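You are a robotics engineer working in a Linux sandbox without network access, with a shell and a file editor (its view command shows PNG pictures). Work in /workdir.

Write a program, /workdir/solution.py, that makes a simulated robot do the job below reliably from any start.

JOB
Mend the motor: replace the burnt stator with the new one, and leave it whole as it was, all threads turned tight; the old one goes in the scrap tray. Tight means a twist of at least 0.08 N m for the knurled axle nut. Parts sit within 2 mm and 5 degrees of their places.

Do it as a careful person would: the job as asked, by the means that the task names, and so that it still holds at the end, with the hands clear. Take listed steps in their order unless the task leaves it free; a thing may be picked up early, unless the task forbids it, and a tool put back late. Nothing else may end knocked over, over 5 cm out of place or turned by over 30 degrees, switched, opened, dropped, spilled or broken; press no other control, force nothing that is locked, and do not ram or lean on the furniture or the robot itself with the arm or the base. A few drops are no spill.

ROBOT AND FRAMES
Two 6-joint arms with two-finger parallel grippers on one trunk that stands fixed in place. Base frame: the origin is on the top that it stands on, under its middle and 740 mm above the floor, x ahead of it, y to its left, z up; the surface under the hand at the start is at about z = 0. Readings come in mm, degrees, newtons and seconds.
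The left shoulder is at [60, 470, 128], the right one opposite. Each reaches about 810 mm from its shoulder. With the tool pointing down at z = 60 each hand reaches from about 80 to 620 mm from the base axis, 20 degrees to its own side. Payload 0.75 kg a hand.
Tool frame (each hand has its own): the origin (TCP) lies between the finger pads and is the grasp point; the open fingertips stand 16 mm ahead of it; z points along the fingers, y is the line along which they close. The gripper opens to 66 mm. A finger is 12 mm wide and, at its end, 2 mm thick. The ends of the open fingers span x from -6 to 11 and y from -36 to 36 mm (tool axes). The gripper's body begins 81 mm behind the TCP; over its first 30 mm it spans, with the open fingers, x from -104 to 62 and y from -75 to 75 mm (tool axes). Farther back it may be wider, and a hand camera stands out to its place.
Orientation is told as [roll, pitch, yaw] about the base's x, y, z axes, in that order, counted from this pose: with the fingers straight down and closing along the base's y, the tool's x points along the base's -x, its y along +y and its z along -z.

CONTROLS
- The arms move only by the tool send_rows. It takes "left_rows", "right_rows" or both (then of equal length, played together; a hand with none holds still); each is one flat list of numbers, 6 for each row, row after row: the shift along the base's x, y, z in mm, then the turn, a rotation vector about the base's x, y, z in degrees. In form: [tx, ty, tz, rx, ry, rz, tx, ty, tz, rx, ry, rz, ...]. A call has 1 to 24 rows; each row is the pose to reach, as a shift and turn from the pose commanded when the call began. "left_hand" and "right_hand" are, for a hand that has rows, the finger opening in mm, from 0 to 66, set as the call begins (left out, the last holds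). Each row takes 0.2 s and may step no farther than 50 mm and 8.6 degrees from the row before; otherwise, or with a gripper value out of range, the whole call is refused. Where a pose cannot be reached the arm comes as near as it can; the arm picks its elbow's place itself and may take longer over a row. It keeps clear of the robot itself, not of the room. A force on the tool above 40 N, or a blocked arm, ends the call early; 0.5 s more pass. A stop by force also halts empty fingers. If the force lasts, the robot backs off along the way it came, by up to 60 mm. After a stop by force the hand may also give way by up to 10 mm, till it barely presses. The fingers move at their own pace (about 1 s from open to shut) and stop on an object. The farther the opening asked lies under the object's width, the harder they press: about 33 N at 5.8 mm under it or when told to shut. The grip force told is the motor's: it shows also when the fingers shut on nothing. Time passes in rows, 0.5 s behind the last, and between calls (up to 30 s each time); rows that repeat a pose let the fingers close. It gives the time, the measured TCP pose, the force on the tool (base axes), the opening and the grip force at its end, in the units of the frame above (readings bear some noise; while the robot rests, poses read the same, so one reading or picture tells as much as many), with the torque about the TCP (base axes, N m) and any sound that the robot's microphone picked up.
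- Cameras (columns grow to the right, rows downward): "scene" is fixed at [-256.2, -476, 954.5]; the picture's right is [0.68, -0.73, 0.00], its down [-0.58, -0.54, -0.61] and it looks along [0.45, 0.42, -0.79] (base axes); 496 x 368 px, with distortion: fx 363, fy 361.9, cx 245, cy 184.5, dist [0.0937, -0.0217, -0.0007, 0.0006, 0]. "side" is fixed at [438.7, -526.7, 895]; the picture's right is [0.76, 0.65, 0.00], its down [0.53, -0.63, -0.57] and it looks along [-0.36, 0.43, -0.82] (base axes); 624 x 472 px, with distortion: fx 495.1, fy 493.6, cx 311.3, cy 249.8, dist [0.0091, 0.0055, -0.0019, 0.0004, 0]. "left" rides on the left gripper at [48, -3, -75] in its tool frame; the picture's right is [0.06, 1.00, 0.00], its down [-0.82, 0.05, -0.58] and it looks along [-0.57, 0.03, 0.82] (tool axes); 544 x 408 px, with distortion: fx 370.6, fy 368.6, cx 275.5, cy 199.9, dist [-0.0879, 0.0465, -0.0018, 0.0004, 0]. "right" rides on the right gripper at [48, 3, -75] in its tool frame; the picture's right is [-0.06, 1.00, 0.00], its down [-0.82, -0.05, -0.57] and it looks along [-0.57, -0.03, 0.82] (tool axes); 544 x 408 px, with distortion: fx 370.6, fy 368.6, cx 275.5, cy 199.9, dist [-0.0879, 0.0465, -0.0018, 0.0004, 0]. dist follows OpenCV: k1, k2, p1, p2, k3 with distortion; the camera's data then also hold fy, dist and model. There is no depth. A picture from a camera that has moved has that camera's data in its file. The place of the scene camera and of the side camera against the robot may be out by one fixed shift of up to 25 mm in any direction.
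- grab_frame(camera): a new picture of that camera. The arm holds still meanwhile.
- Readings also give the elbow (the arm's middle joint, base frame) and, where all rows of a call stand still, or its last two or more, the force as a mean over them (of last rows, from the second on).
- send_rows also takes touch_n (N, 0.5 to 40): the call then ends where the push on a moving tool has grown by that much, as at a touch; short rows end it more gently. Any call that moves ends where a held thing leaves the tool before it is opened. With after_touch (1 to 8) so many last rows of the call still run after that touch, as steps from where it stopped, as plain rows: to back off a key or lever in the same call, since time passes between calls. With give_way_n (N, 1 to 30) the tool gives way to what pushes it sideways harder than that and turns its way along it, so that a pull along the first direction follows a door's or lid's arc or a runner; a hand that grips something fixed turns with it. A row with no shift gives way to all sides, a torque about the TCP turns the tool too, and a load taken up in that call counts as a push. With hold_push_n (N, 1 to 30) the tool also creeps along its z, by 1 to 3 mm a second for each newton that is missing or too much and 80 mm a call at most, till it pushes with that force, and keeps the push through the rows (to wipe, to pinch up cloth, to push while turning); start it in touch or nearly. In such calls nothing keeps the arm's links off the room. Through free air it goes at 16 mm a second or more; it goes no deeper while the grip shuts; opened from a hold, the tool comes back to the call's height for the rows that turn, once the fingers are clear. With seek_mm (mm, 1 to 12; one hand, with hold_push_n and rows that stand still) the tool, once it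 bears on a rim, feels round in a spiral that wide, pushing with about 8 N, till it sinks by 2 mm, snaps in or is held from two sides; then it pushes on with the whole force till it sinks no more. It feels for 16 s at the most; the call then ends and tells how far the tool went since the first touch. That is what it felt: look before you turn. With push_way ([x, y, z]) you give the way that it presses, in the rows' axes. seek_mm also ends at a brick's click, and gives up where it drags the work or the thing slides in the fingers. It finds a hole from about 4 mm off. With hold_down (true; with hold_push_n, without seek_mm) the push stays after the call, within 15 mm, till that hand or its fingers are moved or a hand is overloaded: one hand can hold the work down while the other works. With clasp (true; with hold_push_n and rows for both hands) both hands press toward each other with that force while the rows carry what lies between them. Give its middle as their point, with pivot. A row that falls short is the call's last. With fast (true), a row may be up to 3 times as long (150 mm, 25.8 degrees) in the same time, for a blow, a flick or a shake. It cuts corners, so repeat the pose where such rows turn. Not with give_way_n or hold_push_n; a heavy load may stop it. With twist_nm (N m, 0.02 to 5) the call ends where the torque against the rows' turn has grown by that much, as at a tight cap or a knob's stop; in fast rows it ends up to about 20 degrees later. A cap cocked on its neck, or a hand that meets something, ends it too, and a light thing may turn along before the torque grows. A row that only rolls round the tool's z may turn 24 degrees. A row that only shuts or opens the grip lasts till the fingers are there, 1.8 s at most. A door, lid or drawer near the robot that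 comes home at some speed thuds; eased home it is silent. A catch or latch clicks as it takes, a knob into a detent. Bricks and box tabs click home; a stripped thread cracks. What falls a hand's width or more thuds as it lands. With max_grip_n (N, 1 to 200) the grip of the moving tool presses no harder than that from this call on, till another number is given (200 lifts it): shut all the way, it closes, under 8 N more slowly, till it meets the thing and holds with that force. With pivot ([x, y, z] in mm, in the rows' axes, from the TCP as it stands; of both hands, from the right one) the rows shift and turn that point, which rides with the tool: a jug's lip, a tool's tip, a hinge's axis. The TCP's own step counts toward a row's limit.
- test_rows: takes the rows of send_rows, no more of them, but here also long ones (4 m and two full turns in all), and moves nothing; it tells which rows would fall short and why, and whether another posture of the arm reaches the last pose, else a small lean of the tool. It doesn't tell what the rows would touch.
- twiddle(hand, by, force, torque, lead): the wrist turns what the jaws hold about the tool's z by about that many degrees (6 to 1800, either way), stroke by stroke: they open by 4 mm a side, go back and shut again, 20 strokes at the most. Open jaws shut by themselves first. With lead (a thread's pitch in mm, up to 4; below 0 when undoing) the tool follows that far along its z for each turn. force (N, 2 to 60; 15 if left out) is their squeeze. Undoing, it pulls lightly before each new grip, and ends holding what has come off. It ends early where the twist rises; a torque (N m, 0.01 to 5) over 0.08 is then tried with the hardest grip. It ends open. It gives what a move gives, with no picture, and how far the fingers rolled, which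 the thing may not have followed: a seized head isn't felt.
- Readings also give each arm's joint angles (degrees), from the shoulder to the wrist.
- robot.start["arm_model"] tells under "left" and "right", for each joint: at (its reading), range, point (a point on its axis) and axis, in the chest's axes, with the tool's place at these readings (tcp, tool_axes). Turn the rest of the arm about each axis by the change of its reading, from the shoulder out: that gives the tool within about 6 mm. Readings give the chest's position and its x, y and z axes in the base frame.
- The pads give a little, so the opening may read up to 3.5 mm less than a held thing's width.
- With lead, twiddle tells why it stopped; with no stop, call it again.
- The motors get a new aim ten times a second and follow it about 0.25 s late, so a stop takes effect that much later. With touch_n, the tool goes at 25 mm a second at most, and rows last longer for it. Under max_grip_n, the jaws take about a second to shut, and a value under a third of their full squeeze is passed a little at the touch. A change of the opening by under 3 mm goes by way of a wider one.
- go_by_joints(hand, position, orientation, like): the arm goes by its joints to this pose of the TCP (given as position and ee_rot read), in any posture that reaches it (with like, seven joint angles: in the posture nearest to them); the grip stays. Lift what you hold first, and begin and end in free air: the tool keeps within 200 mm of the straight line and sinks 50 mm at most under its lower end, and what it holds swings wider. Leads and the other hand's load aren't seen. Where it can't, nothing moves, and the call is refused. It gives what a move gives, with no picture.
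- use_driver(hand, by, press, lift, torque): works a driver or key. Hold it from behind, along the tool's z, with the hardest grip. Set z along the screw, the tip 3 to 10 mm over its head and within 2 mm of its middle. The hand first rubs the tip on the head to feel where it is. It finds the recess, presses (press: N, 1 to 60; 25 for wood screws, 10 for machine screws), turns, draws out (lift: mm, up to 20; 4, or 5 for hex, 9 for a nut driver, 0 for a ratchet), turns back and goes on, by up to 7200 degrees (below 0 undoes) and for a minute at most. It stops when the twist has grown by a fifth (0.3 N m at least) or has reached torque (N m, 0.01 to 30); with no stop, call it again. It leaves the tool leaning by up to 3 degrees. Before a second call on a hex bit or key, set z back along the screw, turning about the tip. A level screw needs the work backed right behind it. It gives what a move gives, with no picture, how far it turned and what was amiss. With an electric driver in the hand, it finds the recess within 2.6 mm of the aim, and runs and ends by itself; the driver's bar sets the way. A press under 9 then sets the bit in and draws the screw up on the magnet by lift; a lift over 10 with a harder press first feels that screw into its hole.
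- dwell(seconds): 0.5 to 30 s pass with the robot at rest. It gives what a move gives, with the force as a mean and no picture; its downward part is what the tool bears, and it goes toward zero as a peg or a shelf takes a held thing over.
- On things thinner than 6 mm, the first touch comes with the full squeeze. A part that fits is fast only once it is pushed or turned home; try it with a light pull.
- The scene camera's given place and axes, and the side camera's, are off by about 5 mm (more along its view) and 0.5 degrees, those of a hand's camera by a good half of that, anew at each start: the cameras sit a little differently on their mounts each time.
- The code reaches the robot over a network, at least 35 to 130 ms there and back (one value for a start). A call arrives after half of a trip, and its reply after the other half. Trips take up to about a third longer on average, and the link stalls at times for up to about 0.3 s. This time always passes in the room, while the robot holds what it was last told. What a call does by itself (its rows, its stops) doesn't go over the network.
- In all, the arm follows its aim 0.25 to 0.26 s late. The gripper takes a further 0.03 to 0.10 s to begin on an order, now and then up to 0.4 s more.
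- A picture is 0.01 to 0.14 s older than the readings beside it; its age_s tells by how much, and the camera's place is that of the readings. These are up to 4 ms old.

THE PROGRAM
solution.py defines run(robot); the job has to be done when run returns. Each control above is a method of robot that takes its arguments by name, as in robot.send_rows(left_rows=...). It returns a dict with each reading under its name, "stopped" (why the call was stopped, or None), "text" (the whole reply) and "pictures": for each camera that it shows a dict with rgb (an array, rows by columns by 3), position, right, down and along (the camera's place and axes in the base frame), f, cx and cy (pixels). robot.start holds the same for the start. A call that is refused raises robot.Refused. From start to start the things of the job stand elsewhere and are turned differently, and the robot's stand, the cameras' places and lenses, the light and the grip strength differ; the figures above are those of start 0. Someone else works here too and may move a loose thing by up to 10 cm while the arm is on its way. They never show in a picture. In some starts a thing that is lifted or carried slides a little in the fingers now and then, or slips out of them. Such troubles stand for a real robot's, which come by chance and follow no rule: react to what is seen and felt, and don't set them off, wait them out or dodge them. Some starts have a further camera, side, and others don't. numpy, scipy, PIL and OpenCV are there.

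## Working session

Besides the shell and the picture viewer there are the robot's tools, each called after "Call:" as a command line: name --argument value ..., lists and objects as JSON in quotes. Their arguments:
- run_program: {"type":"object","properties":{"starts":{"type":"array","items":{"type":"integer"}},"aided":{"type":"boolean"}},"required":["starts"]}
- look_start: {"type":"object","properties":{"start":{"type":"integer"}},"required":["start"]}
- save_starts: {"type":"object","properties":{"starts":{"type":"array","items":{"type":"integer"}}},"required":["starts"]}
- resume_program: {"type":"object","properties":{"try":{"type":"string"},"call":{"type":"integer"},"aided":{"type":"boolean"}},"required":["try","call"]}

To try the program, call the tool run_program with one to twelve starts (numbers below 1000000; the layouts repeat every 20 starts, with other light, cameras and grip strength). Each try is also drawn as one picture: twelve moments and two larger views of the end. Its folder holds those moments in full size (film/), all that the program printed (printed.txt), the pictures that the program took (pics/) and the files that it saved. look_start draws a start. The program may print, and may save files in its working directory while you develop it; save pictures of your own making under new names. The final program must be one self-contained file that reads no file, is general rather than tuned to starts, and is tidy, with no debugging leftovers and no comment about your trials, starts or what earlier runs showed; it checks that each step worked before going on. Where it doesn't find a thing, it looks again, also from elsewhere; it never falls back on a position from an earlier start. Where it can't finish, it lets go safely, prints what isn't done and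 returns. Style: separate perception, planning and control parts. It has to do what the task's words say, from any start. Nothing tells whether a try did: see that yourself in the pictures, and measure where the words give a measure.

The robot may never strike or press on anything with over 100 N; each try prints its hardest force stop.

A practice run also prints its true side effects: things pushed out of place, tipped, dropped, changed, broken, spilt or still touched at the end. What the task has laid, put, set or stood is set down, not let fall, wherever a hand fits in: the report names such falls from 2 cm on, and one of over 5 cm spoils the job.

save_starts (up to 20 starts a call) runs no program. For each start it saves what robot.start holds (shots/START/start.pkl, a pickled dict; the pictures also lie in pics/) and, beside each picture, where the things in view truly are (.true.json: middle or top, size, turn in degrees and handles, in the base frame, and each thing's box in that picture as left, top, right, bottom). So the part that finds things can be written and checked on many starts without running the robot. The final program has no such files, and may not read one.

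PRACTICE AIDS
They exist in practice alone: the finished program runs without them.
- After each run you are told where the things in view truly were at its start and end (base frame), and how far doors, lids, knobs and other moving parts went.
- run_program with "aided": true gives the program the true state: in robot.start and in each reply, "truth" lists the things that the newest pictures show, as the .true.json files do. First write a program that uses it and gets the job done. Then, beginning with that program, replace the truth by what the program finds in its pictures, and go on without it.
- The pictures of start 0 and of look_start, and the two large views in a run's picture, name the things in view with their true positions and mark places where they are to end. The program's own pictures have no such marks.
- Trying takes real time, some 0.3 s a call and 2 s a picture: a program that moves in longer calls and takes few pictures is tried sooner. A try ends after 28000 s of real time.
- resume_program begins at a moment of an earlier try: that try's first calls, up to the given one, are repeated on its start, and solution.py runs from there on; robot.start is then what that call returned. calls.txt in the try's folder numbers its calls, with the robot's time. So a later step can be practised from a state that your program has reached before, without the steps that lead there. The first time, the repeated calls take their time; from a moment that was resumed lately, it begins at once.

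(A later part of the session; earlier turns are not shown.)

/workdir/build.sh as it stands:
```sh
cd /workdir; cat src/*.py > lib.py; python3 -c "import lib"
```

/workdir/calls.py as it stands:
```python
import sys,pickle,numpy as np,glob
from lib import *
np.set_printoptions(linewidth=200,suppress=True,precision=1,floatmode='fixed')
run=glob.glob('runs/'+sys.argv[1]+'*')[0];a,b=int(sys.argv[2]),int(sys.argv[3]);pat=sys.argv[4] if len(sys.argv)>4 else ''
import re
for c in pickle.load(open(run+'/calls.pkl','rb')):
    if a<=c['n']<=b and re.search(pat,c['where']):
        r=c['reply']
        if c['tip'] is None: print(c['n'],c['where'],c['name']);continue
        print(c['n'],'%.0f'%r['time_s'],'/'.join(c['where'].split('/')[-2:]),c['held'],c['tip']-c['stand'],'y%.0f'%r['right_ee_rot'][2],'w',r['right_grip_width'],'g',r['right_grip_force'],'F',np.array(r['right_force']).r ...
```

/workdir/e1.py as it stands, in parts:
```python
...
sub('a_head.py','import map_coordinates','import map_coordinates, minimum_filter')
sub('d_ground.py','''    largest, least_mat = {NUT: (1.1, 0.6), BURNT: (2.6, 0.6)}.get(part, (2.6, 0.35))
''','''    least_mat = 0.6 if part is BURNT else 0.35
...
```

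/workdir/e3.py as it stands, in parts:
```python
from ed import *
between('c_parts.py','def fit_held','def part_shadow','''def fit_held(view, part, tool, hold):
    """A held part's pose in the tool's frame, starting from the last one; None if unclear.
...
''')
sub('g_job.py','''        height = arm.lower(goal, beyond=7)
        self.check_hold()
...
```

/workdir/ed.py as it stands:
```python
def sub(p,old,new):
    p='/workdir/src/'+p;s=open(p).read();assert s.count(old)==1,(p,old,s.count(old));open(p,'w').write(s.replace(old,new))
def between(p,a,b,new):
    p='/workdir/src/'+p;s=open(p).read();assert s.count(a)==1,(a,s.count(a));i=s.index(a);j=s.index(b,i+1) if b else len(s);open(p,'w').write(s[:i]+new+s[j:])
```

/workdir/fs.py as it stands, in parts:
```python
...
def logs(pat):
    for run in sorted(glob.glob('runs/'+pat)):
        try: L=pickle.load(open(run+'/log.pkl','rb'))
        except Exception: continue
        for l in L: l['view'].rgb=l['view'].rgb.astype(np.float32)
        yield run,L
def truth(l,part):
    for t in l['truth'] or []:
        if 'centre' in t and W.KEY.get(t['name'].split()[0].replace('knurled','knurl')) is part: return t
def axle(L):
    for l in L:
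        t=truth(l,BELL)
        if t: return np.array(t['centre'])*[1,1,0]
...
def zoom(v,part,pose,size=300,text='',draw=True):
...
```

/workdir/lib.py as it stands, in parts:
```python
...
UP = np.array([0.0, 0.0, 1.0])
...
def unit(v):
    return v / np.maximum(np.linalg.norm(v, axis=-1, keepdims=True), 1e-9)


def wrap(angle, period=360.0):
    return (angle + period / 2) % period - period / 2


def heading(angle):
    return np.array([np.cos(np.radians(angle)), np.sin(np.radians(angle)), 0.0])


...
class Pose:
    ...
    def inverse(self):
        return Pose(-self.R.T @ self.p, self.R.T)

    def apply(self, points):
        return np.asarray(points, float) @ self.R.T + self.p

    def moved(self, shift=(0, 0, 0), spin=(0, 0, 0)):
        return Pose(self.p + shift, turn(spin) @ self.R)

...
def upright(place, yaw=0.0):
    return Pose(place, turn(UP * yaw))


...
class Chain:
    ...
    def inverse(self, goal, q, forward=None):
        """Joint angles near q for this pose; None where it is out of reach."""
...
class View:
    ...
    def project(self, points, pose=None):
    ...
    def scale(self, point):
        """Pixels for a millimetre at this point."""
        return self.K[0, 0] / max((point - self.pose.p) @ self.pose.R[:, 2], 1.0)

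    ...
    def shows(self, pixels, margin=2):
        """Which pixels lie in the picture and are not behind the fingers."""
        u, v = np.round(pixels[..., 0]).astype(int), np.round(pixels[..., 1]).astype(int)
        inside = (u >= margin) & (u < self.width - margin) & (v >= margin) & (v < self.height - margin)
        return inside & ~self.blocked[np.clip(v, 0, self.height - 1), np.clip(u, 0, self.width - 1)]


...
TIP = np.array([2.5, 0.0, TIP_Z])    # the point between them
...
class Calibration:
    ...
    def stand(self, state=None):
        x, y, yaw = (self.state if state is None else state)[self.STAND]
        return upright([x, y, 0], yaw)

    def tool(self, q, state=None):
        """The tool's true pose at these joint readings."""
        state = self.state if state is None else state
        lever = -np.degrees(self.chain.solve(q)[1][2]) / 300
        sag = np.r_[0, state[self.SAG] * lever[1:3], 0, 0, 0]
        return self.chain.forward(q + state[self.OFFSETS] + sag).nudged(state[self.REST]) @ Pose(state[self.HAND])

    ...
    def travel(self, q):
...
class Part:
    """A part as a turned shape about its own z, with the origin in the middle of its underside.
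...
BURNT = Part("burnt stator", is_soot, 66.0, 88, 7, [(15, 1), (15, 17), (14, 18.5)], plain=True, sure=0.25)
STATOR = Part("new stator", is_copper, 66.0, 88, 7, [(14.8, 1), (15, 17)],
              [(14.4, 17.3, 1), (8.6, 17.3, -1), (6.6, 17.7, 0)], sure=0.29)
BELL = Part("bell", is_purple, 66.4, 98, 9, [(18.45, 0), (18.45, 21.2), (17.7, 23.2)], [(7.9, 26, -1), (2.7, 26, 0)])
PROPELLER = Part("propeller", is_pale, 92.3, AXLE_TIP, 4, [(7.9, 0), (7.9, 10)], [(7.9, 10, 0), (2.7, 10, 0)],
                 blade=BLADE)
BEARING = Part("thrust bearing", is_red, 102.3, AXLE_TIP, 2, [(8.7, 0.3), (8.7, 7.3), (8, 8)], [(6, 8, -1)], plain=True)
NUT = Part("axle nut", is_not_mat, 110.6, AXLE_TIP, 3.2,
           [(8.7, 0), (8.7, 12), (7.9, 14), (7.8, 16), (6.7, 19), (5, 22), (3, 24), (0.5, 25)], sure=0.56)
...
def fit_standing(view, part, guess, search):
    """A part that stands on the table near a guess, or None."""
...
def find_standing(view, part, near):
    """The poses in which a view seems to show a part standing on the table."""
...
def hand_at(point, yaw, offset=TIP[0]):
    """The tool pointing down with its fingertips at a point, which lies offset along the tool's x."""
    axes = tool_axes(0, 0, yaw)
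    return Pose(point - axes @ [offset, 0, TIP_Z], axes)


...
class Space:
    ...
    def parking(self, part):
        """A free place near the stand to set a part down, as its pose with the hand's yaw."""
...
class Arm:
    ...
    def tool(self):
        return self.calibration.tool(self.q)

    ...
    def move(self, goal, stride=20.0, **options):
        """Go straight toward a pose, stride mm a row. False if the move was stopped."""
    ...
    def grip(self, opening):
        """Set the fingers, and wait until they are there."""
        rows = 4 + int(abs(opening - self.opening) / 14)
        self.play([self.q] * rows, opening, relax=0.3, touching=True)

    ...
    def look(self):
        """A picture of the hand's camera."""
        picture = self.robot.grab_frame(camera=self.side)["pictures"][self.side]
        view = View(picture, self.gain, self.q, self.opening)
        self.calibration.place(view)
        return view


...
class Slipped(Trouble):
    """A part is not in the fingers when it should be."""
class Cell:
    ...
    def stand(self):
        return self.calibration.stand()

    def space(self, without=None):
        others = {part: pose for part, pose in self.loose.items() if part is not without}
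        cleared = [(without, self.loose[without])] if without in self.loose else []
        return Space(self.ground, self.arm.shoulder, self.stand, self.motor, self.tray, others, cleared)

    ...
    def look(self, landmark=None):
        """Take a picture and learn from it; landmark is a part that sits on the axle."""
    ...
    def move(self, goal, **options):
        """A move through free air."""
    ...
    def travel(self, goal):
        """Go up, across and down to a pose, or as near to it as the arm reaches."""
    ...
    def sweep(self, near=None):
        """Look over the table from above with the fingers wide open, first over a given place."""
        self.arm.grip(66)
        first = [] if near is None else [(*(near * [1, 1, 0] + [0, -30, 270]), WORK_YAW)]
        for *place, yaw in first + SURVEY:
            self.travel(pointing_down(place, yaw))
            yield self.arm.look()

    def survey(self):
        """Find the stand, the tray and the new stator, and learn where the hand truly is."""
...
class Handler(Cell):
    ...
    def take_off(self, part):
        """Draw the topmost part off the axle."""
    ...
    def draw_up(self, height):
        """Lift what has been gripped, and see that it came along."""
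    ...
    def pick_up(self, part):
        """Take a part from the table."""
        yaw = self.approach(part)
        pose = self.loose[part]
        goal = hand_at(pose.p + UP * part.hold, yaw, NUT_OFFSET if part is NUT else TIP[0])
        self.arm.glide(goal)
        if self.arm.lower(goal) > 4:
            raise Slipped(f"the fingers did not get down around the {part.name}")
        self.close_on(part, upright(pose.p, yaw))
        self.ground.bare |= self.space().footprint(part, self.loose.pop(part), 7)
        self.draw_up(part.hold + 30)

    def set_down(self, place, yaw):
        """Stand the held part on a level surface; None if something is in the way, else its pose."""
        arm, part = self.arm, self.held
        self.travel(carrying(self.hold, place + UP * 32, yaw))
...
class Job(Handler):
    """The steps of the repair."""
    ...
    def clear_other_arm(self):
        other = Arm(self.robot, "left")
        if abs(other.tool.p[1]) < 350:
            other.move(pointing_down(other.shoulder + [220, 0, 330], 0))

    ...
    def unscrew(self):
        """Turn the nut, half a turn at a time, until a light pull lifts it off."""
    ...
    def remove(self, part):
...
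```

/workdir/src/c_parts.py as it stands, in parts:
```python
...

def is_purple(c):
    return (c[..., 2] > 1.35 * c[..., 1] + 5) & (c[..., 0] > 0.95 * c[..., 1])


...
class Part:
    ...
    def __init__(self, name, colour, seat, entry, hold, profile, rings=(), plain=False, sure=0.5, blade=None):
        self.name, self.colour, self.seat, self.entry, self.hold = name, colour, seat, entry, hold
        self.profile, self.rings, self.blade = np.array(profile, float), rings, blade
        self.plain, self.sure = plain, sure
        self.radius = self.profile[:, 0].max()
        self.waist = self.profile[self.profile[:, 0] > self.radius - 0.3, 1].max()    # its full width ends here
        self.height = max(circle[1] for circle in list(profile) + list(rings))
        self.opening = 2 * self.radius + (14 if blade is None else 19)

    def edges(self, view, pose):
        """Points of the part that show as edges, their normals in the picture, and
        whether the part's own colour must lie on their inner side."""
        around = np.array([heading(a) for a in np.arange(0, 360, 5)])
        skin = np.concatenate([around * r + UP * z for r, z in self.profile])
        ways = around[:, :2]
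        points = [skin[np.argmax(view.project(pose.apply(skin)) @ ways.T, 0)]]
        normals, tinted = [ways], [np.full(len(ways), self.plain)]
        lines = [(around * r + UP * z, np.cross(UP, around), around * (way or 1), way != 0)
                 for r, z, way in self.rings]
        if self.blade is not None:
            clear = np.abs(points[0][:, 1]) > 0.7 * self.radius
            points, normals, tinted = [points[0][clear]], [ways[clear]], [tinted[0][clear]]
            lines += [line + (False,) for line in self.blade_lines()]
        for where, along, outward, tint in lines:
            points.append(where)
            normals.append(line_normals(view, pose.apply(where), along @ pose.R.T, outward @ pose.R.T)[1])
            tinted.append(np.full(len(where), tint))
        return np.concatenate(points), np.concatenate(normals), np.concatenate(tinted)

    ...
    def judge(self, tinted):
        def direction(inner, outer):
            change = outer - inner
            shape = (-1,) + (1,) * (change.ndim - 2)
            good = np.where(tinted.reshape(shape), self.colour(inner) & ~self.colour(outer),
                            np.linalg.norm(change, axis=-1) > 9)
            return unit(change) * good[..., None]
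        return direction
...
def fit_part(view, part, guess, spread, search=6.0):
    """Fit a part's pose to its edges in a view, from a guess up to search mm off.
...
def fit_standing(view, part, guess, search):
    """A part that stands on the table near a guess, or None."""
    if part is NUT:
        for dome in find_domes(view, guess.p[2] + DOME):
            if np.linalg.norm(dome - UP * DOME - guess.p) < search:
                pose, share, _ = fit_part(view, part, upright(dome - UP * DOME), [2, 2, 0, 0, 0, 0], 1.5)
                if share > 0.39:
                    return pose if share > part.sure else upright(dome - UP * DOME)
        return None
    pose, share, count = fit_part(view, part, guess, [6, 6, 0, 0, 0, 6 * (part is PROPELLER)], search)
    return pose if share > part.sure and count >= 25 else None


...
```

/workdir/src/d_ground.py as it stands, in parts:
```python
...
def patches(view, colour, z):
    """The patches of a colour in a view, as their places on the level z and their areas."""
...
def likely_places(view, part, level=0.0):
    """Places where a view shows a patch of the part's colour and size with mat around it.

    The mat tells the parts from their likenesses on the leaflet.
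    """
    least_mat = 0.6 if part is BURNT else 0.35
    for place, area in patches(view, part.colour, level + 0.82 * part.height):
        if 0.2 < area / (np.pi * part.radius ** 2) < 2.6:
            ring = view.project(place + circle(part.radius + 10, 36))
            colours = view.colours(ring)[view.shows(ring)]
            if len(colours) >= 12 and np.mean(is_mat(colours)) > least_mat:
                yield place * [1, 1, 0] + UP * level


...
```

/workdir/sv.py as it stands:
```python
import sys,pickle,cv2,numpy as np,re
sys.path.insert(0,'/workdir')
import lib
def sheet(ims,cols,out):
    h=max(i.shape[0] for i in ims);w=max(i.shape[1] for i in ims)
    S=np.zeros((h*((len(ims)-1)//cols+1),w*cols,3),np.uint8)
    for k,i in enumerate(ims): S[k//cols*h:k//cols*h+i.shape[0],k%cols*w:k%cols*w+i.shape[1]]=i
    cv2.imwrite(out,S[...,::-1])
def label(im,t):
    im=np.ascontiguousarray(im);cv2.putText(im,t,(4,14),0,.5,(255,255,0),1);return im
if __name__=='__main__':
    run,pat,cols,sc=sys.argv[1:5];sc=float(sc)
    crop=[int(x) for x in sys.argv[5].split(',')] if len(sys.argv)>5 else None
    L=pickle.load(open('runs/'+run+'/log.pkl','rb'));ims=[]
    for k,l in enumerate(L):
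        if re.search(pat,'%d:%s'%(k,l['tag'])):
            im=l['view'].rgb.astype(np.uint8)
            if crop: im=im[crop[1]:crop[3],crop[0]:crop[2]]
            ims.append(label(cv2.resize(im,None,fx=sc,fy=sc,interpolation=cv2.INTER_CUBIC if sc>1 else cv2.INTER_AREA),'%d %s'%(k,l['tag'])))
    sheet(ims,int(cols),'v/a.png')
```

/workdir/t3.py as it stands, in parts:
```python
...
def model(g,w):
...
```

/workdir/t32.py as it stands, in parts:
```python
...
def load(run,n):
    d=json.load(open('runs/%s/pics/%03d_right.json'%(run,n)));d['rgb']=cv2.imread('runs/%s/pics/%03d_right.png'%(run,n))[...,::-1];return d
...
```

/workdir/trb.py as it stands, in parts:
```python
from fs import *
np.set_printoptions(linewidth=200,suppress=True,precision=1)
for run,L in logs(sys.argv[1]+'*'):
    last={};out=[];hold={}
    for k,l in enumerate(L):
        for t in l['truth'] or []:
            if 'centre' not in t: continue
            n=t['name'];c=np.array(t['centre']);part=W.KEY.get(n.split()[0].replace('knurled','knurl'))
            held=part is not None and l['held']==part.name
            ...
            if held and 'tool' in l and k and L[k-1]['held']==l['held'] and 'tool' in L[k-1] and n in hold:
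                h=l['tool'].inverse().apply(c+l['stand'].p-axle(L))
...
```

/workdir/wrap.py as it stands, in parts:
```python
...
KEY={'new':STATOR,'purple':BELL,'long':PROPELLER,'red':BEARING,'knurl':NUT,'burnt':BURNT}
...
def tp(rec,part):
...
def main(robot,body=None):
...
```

```bash
cd /workdir && python3 calls.py 029_start90 316 343 | cut -c1-105 | awk 'NR<12||NR>20'; python3 trb.py 029 | sed "s/'slid[^']*tilt [0-3]->[0-3] at [^']*',\? \?//g" | cut -c1-330; python3 sv.py 029_start98 ':4(1[5-9]|[2-6][0-9]) ' 5 0.48
```

```text
316 400 close_on/grip  [ 130.8 -272.3    9.2] y90 w 36.3 g 32.9 F [-1 -2 -3] T -0.02 
317 402 rise/move bell [ 130.2 -272.9   40.4] y90 w 36.0 g 32.8 F [ 0 -1 -8] T 0.02 
318 pick_up/draw_up/look/look grab_frame
319 404 move/move bell [ 130.2 -273.2  165.6] y90 w 35.9 g 32.9 F [ 0  0 -8] T 0.02 
320 408 move/move bell [  1.7  -0.8 175.9] y90 w 36.0 g 32.9 F [ -4 -20  -9] T 0.02 
321 408 move/move bell [  1.6   0.9 176.2] y90 w 36.0 g 32.9 F [ -4 -21 -10] T 0.0 
322 put_on/look/look grab_frame
323 410 move/move bell [  0.2   1.4 150.9] y90 w 36.0 g 33.1 F [ 5 21  5] T 0.04 
324 put_on/look/look grab_frame
325 411 glide/move bell [  0.0   1.4 130.3] y90 w 36.0 g 33.5 F [ 4 21  4] T 0.03 
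326 412 glide/move bell [  0.1   0.5 123.6] y90 w 36.0 g 33.5 F [ 4 19  2] T 0.02 
336 419 lower/creep bell [-0.1  1.0 96.7] y90 w 35.5 g 32.6 F [ 3 15  2] T 0.02 
337 420 lower/creep bell [-0.1  1.0 96.6] y90 w 35.5 g 33.5 F [ 3 11  1] T -0.01 
338 421 lower/creep bell [ 0.1  0.5 88.9] y90 w 35.5 g 33.1 F [ 2 12 -2] T 0.01 
339 422 lower/creep bell [ 0.2  0.3 88.9] y90 w 14.8 g 33.1 F [ 3 16  6] T -0.01 
340 423 lower/creep bell [ 0.1  0.3 88.8] y90 w 14.8 g 32.9 F [ -2 -11   6] T -0.01 
341 423 lower/creep bell [ 0.1  0.4 88.7] y90 w 14.8 g 32.3 F [ -4 -19   3] T 0.0 
342 424 lower/creep bell [ 0.1  0.5 88.6] y90 w 14.8 g 33.3 F [ -5 -24   6] T 0.0 
343 425 lower/ease bell [ 0.1  0.5 88.6] y90 w 14.8 g 32.8 F [-1 -5 -1] T 0.01 
029_start84 75 []
029_start85 76 []
029_start86 80 ['moved new stator [ 167. -187.   10.]->[ 107. -173.   10.] at 261 pick_up/approach/look']
029_start87 76 []
029_start88 80 []
029_start89 79 ['moved purple motor bell [  28. -287.   13.]->[  32. -233.   13.] at 309 pick_up/approach/look', 'moved purple motor bell [  32. -233.   13.]->[  35. -197.   13.] at 312 pick_up/approach/search/sweep']
029_start90 81 []
029_start91 76 []
029_start92 11 []
029_start93 79 []
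029_start94 76 []
029_start98 87 []
```

View /workdir/v/a.png

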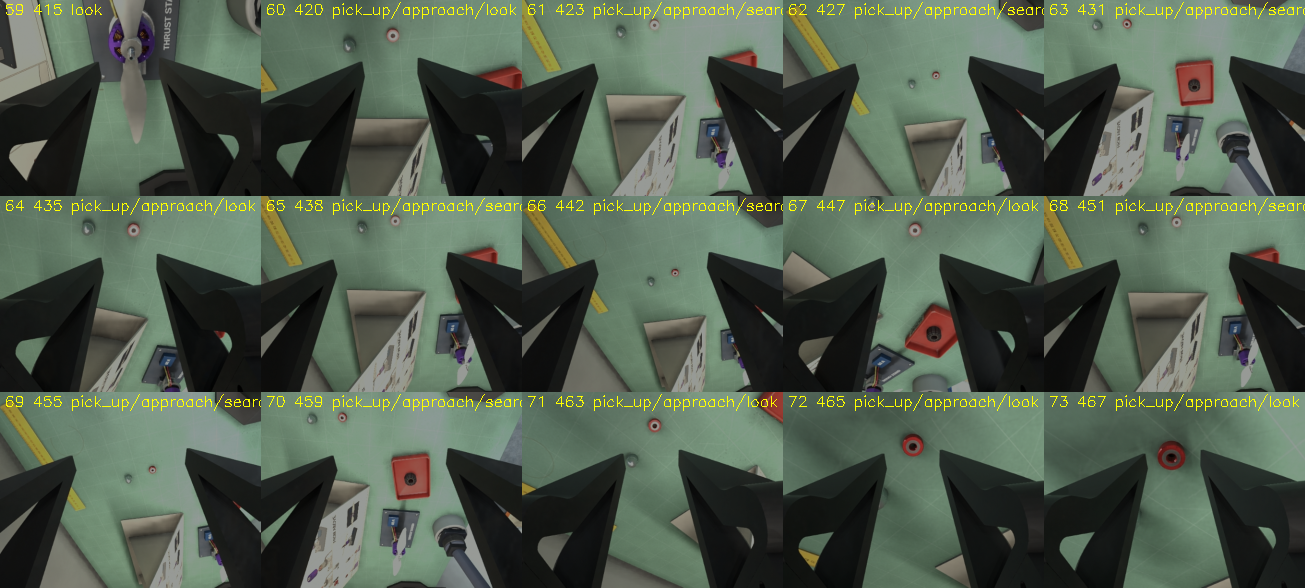

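```bash
cd /workdir && cat > mkset.py <<'EOF'
from fs import *
out=[]
for run,L in logs('02[4-9]*'):
    ax=axle(L);st=[l['stand'] for l in L if 'stand' in l]
    if ax is None or not st: continue
    for k,l in enumerate(L):
        if l['held']: continue
        v=l['view'];s=l.get('stand',st[-1]);items=[]
        for part in (STATOR,BELL,PROPELLER,BEARING,NUT):
            t=truth(l,part)
            if not t or t['centre'][2]>16 or t['tilt']>5: continue
            p=np.array(t['centre'])*[1,1,0]+(s.p-ax)
            ring=v.project(p+[heading(a)*(part.radius+6)+UP*z for a in range(0,360,45) for z in (0,part.height)])
            if v.shows(ring).all() and v.pose.p[2]>0 and unit(v.pose.p-p)[2]>0.75: items.append((part.name,upright(p,t['yaw'])))
        if items:
            v.rgb=np.clip(v.rgb,0,255).astype(np.uint8);out.append(dict(run=run[5:],k=k,tag=l['tag'],view=v,items=items))
pickle.dump(out,open('standset.pkl','wb'));print(len(out),sum(len(o['items']) for o in out))
EOF
rm -f nutset.pkl; python3 mkset.py; df -h . | tail -1; cat > t41.py <<'EOF'
from fs import *
from multiprocessing import Pool
P={p.name:p for p in W.KEY.values()}
S=pickle.load(open('standset.pkl','rb'))
def f(i):
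    o=S[i];v=copy.copy(o['view']);v.rgb=v.rgb.astype(np.float32);r=[]
    for n,pose in o['items']:
        part=P[n];a=fit_standing(v,part,pose,14 if part is NUT else 12)
        b=[x for x in find_standing(v,part,v.pose.p*[1,1,0])] if 'sweep' in o['tag'] else None
        r.append((i,n,a is not None,None if b is None else any(np.linalg.norm(x.p-pose.p)<18 for x in b),None if b is None else sum(np.linalg.norm(x.p-pose.p)>=18 for x in b)))
    return r
R=sum(Pool(2).map(f,range(len(S))),[]);ims=[]
for n in P:
    r=[x for x in R if x[1]==n]
    if r: print(n,len(r),'near miss',sum(not x[2] for x in r),'| sweep',sum(x[3] is not None for x in r),'miss',sum(x[3] is False for x in r),'false',sum(x[4] or 0 for x in r))
    for x in [x for x in r if not x[2] or x[3] is False][:16]:
        o=S[x[0]];v=copy.copy(o['view']);v.rgb=v.rgb.astype(np.float32)/1.3
        ims.append(zoom(v,BELL if n!='propeller' else Part('',None,0,0,0,[(60,0),(60,5)]),dict(o['items'])[n],130,'%s:%d %d%s'%(o['run'][-2:],o['k'],x[2],{None:'-',True:'1',False:'0'}[x[3]]),False))
sheet(ims,10,'v/a.png')
EOF
time python3 t41.py
```

```text
964 1123
/dev/vda        252G  9.2G   72G  12% /
new stator 292 near miss 6 | sweep 140 miss 0 false 9
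bell 164 near miss 0 | sweep 14 miss 0 false 0
propeller 226 near miss 0 | sweep 35 miss 8 false 0
thrust bearing 201 near miss 18 | sweep 26 miss 15 false 0
axle nut 240 near miss 1 | sweep 44 miss 0 false 2
real	2m7.768s
user	3m46.486s
sys	0m7.438s
```

View /workdir/v/a.png

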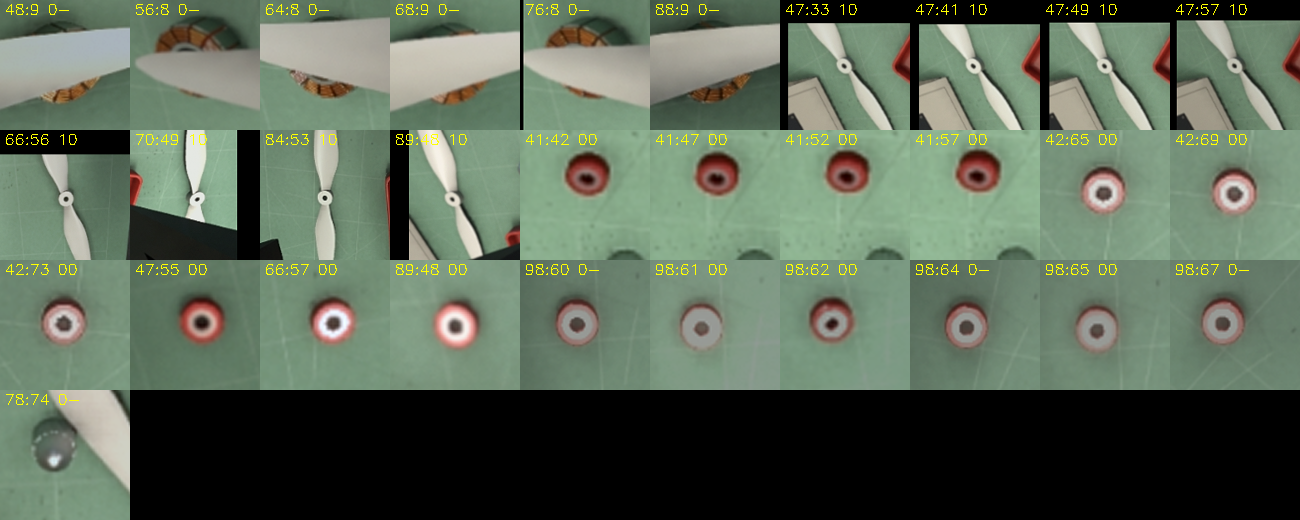

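```bash
cd /workdir && cat > e.py <<'EOF'
from ed import *
sub('c_parts.py','''    def edges(self, view, pose):''','''    def outline(self):
        """The same shape, told from the mat by its outline alone."""
        other = copy.copy(self)
        other.colour, other.plain, other.rings, other.sure = is_not_mat, True, (), 0.62
        return other

    def edges(self, view, pose):''')
sub('c_parts.py','''    pose, share, count = fit_part(view, part, guess, [6, 6, 0, 0, 0, 6 * (part is PROPELLER)], search)
    return pose if share > part.sure and count >= 25 else None
''','''    for model in (part, part.outline()):    # a lamp's glare may wash the colour out
        pose, share, count = fit_part(view, model, guess, [6, 6, 0, 0, 0, 6 * (part is PROPELLER)], search)
        if share > model.sure and count >= 25:
            return pose
    return None
''')
sub('c_parts.py','''def is_purple(c):''','''def is_rosy(c):
    lead = c[..., 0] - np.maximum(c[..., 1], c[..., 2])
    return (lead > 0.05 * c[..., 0] + 2) & (np.abs(c[..., 1] - c[..., 2]) < 0.3 * lead + 12)


def is_purple(c):''')
sub('d_ground.py','patches(view, part.colour, level + 0.82 * part.height)','patches(view, is_rosy if part is BEARING else part.colour, level + 0.82 * part.height)')
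EOF
python3 e.py && sh build.sh && sed -i "s/^    for n,pose in o\['items'\]:/    for n,pose in o['items']:\n        if sys.argv[1:] and n[:3] not in sys.argv[1:]: continue/" t41.py && time python3 t41.py thr new bel
```

```text
new stator 292 near miss 6 | sweep 140 miss 0 false 9
bell 164 near miss 0 | sweep 14 miss 0 false 0
thrust bearing 201 near miss 9 | sweep 26 miss 7 false 0
real	0m57.930s
user	1m44.455s
sys	0m4.972s
```

View /workdir/v/a.png

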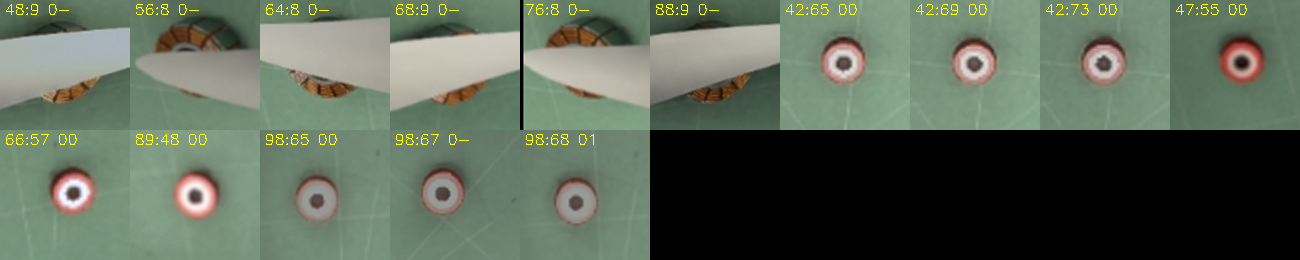

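```bash
cd /workdir && cat > t42.py <<'EOF'
from fs import *
np.set_printoptions(linewidth=200,suppress=True,precision=2)
S=pickle.load(open('standset.pkl','rb'));ims=[];sh=[]
for o in S:
    d=dict(o['items'])
    if 'thrust bearing' not in d: continue
    v=copy.copy(o['view']);v.rgb=v.rgb.astype(np.float32);m=BEARING.outline()
    p,s,c=fit_part(v,m,d['thrust bearing'],[6,6,0,0,0,0],12);sh.append(s)
    if (o['run'][-2:],o['k']) in [('42',65),('47',55),('66',57),('89',48),('98',65),('98',67)]:
        print(o['run'],s,c,v.scale(p.p));v.rgb/=1.3;ims.append(zoom(v,m,p,220))
print(np.percentile(sh,[0,5,10,25,50,90]))
sheet(ims,6,'v/a.png')
EOF
python3 t42.py
```

```text
024_start42 0.3611111111111111 26 0.9210462187838798
025_start47 0.5972222222222222 43 0.9235036536985723
026_start66 0.3472222222222222 25 0.9079339043520956
029_start89 0.2638888888888889 19 1.1150008358698906
029_start98 0.4583333333333333 33 1.1198609847175447
029_start98 0.5694444444444444 41 1.4589456979742075
[0.   0.42 0.56 0.71 0.85 1.  ]
```

View /workdir/v/a.png

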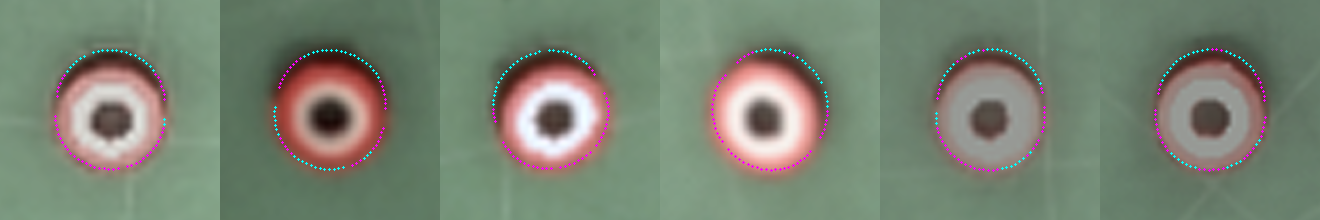

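```bash
cd /workdir && cat > e.py <<'EOF'
from ed import *
sub('c_parts.py','''        self.plain, self.sure = plain, sure
''','''        self.plain, self.sure, self.by_hue = plain, sure, False
''')
sub('c_parts.py','''told from the mat by its outline alone."""''','''told from the mat by the hue along its outline alone."""''')
sub('c_parts.py','''other.colour, other.plain, other.rings, other.sure = is_not_mat, True, (), 0.62''','''other.colour, other.rings, other.plain, other.sure, other.by_hue = is_not_mat, (), True, 0.62, True''')
sub('c_parts.py','''            return unit(change) * good[..., None]''','''            return unit(change - self.by_hue * change.mean(-1, keepdims=True)) * good[..., None]''')
EOF
python3 e.py && sh build.sh && python3 t42.py && python3 t41.py thr && cat > t43.py <<'EOF'
from fs import *
np.set_printoptions(linewidth=200,suppress=True,precision=2)
S=pickle.load(open('standset.pkl','rb'));P={p.name:p for p in W.KEY.values()};R=collections.defaultdict(list);rng=np.random.default_rng(0)
for o in S[::4]:
    v=copy.copy(o['view']);v.rgb=v.rgb.astype(np.float32)
    for n,pose in o['items']:
        part=P[n]
        if part is NUT: continue
        p,s,c=fit_part(v,part.outline(),pose,[6,6,0,0,0,6*(part is PROPELLER)],12);q,s2,_=fit_part(v,part,pose,[6,6,0,0,0,6*(part is PROPELLER)],12)
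        R[n].append(s)
        if s>.62 and s2>part.sure: R[n+' diff'].append(np.linalg.norm(p.p-q.p))
        for m in (STATOR,BELL,BEARING):
            g=pose.moved(heading(rng.uniform(360))*rng.uniform(25,70)) if m is part else pose
            p,s,c=fit_part(v,m.outline(),g,[6,6,0,0,0,0],12)
            if c>=25 and not(m is part and np.linalg.norm(p.p-pose.p)<10): R['false '+m.name[:6]+' on '+(n if m is not part else 'nothing')].append(s)
for k in sorted(R): print(k,len(R[k]),np.percentile(R[k],[0,10,50,90,100]))
EOF
python3 t43.py
```

```text
024_start42 1.0 72 0.9195810663658828
025_start47 0.9305555555555556 67 0.922387504199009
026_start66 1.0 72 0.9064555691269868
029_start89 0.9166666666666666 66 1.1128271521712303
029_start98 0.9861111111111112 71 1.1182309901391336
029_start98 1.0 72 1.4566616172673088
[0.49 0.6  0.62 0.69 0.82 1.  ]
thrust bearing 201 near miss 1 | sweep 26 miss 1 false 0Traceback (most recent call last):
  File "/workdir/t43.py", line 13, in <module>
    g=pose.moved(heading(rng.uniform(360))*rng.uniform(25,70)) if m is part else pose
                         ~~~~~~~~~~~^^^^^
  File "numpy/random/_generator.pyx", line 1098, in numpy.random._generator.Generator.uniform
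  File "numpy/random/_common.pyx", line 635, in numpy.random._common.cont
  File "numpy/random/_common.pyx", line 433, in numpy.random._common.check_constraint
ValueError: high - low < 0
```

```bash
cd /workdir && sed -i 's/rng.uniform(360)/rng.uniform(0,360)/' t43.py && python3 t43.py
```

```text
bell 37 [0.49 0.58 0.85 1.   1.  ]
bell diff 32 [0.02 0.05 0.17 0.3  0.34]
false new st on bell 5 [0.38 0.38 0.38 0.4  0.4 ]
false new st on nothing 1 [0.35 0.35 0.35 0.35 0.35]
false thrust on bell 1 [0.35 0.35 0.35 0.35 0.35]
false thrust on new stator 32 [0.35 0.35 0.39 0.43 0.46]
false thrust on propeller 23 [0.35 0.36 0.4  0.59 0.67]
new stator 79 [0.32 0.37 0.49 0.54 0.61]
propeller 60 [0.27 0.47 0.77 0.94 0.99]
propeller diff 46 [0.02 0.05 0.3  0.7  1.04]
thrust bearing 57 [0.49 0.64 0.79 0.96 1.  ]
thrust bearing diff 50 [0.01 0.04 0.1  0.44 1.  ]
```

```bash
cd /workdir && cat > e.py <<'EOF'
from ed import *
sub('c_parts.py','is_not_mat, (), True, 0.62, True','is_not_mat, (), True, 0.7, True')
sub('g_job.py','''        self.draw_up(part.hold + 30)
''','''        self.draw_up(part.hold + 30)
        if self.hold.inverse().apply(TIP)[2] > part.waist - 2.5 or self.hold.lean > 12:
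            self.set_down(pose.p, yaw)
            raise Slipped(f"the {part.name} has slid in the fingers")
''')
EOF
python3 e.py && sh build.sh && cp lib.py bak/lib_07.py && cat > solution.py <<'EOF'
import sys; sys.path.insert(0,'/workdir')
import wrap,numpy as np
from lib import *
def body(rec):
    j=Job(rec);j.clear_other_arm();j.survey();arm=j.arm
    rng=np.random.default_rng(int(abs(j.stand.p[0]*1000)))
    def where(part):
        for v in j.sweep(arm.tip):
            t=wrap.tp(rec,part)
            if t: return t
    def shots(part,t):
        p=np.array(t['centre'])*[1,1,0]+(j.stand.p-rec.axle)
        if np.linalg.norm(p-arm.shoulder)>560 or t['centre'][2]>50 or t['centre'][2]<0: return
        arm.grip(part.opening+6)
        for h,b,y in ((165,25,90),(90,10,60),(60,5,120)):
            if h<120 and np.linalg.norm(p-j.stand.p)<140: h+=60
            j.travel(hand_at(p+UP*h-heading(y)*b,y));j.look()
    for part in (NUT,BEARING,PROPELLER,BELL,BURNT,STATOR):
        try:
            if part is STATOR: j.pick_up(part)
            elif part is NUT: j.unscrew()
            else: j.take_off(part)
            mode=rng.choice(['axle','carry']) if part is not STATOR else 'carry'
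            if mode=='axle':
                j.move(arm.tool.moved(heading(rng.uniform(0,360))*rng.uniform(2,6)));j.held=None;arm.grip(part.opening)
            else:
                pl=j.space().parking(part);j.travel(hand_at(pl.p+UP*165+[0,50,0],90));j.held=None
                arm.move(hand_at(pl.p+UP*165-[0,50,0],90),stride=25,opening=part.opening)
            t=where(part);print(part.name,mode,t and (t['centre'],t['tilt'],t['yaw']))
            if t and t['centre'][2]>60:
                j.motor.append(part);j.remove(part)
            elif t: shots(part,t)
        except Trouble as e: print(part.name,e);j.held=None
def run(robot): wrap.main(robot,body)
EOF
```

```text
(no output)
```

Call:
run_program --starts '[0,5,10,13]' --aided true

```text
start 0: the program crashed; ended at 0 s after 0 calls; force stops 0; side effects: none; picture: runs/030_start0/film.png
truly, at the start (base frame, mm): new stator middle [68.0, -278.0, 10.0], turned 81.0 degrees; purple motor bell middle [108.0, -20.0, 80.0], turned -90.0 degrees; long white propeller middle [108.0, -20.0, 98.0], turned -90.0 degrees; red thrust bearing middle [108.0, -20.0, 107.0], turned -90.0 degrees; knurled axle nut middle [108.0, -20.0, 124.0], turned -90.0 degrees; scrap tray top [199.0, -360.0, 4.0], turned -73.0 degrees; scrap tray middle [199.0, -360.0, 12.0], turned -73.0 degrees; duct tape middle [483.0, 410.0, 24.0], turned -60.0 degrees; ruler middle [513.0, -430.0, 2.0], turned -84.0 degrees; leaflet middle [403.0, -42.0, 133.0], turned -93.0 degrees
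truly, at the end (base frame, mm): new stator middle [68.0, -278.0, 10.0], turned 81.0 degrees; purple motor bell middle [108.0, -20.0, 80.0], turned -90.0 degrees; long white propeller middle [108.0, -20.0, 98.0], turned -90.0 degrees; red thrust bearing middle [108.0, -20.0, 107.0], turned -90.0 degrees; knurled axle nut middle [108.0, -20.0, 124.0], turned -90.0 degrees; scrap tray top [199.0, -360.0, 4.0], turned -73.0 degrees; scrap tray middle [199.0, -360.0, 12.0], turned -73.0 degrees; duct tape middle [483.0, 410.0, 24.0], turned -60.0 degrees; ruler middle [513.0, -430.0, 2.0], turned -84.0 degrees; leaflet middle [403.0, -42.0, 133.0], turned -93.0 degrees
Traceback (most recent call last):
  File "solution.py", line 34, in run
    def run(robot): wrap.main(robot,body)
                    ^^^^^^^^^
AttributeError: 'function' object has no attribute 'main'

start 5: the program crashed; ended at 0 s after 0 calls; force stops 0; side effects: none; picture: runs/030_start5/film.png
truly, at the start (base frame, mm): new stator middle [40.0, -192.0, 10.0], turned -11.0 degrees; purple motor bell middle [158.0, 30.0, 80.0], turned -90.0 degrees; long white propeller middle [158.0, 30.0, 98.0], turned -90.0 degrees; red thrust bearing middle [158.0, 30.0, 107.0], turned -90.0 degrees; knurled axle nut middle [158.0, 30.0, 124.0], turned -90.0 degrees; scrap tray top [188.0, -180.0, 4.0], turned -15.0 degrees; duct tape middle [533.0, 460.0, 24.0], turned -60.0 degrees; scrap tray middle [188.0, -180.0, 12.0], turned -15.0 degrees
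truly, at the end (base frame, mm): new stator middle [40.0, -192.0, 10.0], turned -11.0 degrees; purple motor bell middle [158.0, 30.0, 80.0], turned -90.0 degrees; long white propeller middle [158.0, 30.0, 98.0], turned -90.0 degrees; red thrust bearing middle [158.0, 30.0, 107.0], turned -90.0 degrees; knurled axle nut middle [158.0, 30.0, 124.0], turned -90.0 degrees; scrap tray top [188.0, -180.0, 4.0], turned -15.0 degrees; duct tape middle [533.0, 460.0, 24.0], turned -60.0 degrees; scrap tray middle [188.0, -180.0, 12.0], turned -15.0 degrees
Traceback (most recent call last):
  File "solution.py", line 34, in run
    def run(robot): wrap.main(robot,body)
                    ^^^^^^^^^
AttributeError: 'function' object has no attribute 'main'

start 10: the program crashed; ended at 0 s after 0 calls; force stops 0; side effects: none; picture: runs/030_start10/film.png
truly, at the start (base frame, mm): new stator middle [277.0, 12.0, 10.0], turned 103.0 degrees; purple motor bell middle [158.0, 30.0, 80.0], turned -90.0 degrees; long white propeller middle [158.0, 30.0, 98.0], turned -90.0 degrees; red thrust bearing middle [158.0, 30.0, 107.0], turned -90.0 degrees; knurled axle nut middle [158.0, 30.0, 124.0], turned -90.0 degrees; burnt stator middle [158.0, 30.0, 76.0], turned -90.0 degrees; scrap tray top [195.0, -175.0, 4.0], turned -98.0 degrees; leaflet middle [430.0, 83.0, 133.0], turned -91.0 degrees; scrap tray middle [195.0, -175.0, 12.0], turned -98.0 degrees; ruler middle [563.0, -380.0, 2.0], turned -84.0 degrees
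truly, at the end (base frame, mm): new stator middle [277.0, 12.0, 10.0], turned 103.0 degrees; purple motor bell middle [158.0, 30.0, 80.0], turned -90.0 degrees; long white propeller middle [158.0, 30.0, 98.0], turned -90.0 degrees; red thrust bearing middle [158.0, 30.0, 107.0], turned -90.0 degrees; knurled axle nut middle [158.0, 30.0, 124.0], turned -90.0 degrees; burnt stator middle [158.0, 30.0, 76.0], turned -90.0 degrees; scrap tray top [195.0, -175.0, 4.0], turned -98.0 degrees; leaflet middle [430.0, 83.0, 133.0], turned -91.0 degrees; scrap tray middle [195.0, -175.0, 12.0], turned -98.0 degrees; ruler middle [563.0, -380.0, 2.0], turned -84.0 degrees
Traceback (most recent call last):
  File "solution.py", line 34, in run
    def run(robot): wrap.main(robot,body)
                    ^^^^^^^^^
AttributeError: 'function' object has no attribute 'main'

start 13: the program crashed; ended at 0 s after 0 calls; force stops 0; side effects: none; picture: runs/030_start13/film.png
truly, at the start (base frame, mm): new stator middle [113.0, -200.0, 10.0], turned -174.0 degrees; purple motor bell middle [158.0, 30.0, 80.0], turned -90.0 degrees; long white propeller middle [158.0, 30.0, 98.0], turned -90.0 degrees; red thrust bearing middle [158.0, 30.0, 107.0], turned -90.0 degrees; knurled axle nut middle [158.0, 30.0, 124.0], turned -90.0 degrees; burnt stator middle [158.0, 30.0, 76.0], turned -90.0 degrees; scrap tray top [225.0, -221.0, 4.0], turned 174.0 degrees; scrap tray middle [225.0, -221.0, 12.0], turned 174.0 degrees; duct tape middle [533.0, 460.0, 24.0], turned -60.0 degrees; ruler middle [563.0, -380.0, 2.0], turned -84.0 degrees
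truly, at the end (base frame, mm): new stator middle [113.0, -200.0, 10.0], turned -174.0 degrees; purple motor bell middle [158.0, 30.0, 80.0], turned -90.0 degrees; long white propeller middle [158.0, 30.0, 98.0], turned -90.0 degrees; red thrust bearing middle [158.0, 30.0, 107.0], turned -90.0 degrees; knurled axle nut middle [158.0, 30.0, 124.0], turned -90.0 degrees; burnt stator middle [158.0, 30.0, 76.0], turned -90.0 degrees; scrap tray top [225.0, -221.0, 4.0], turned 174.0 degrees; scrap tray middle [225.0, -221.0, 12.0], turned 174.0 degrees; duct tape middle [533.0, 460.0, 24.0], turned -60.0 degrees; ruler middle [563.0, -380.0, 2.0], turned -84.0 degrees
Traceback (most recent call last):
  File "solution.py", line 34, in run
    def run(robot): wrap.main(robot,body)
                    ^^^^^^^^^
AttributeError: 'function' object has no attribute 'main'
```

```bash
cd /workdir && sed -i 's/import wrap,numpy/import wrap as W,numpy/; s/wrap\.tp/W.tp/; s/wrap\.main/W.main/' solution.py && cp solution.py drop_exp.py && python3 -c "import solution" && rm -rf runs/030_*
```

```text
(no output)
```

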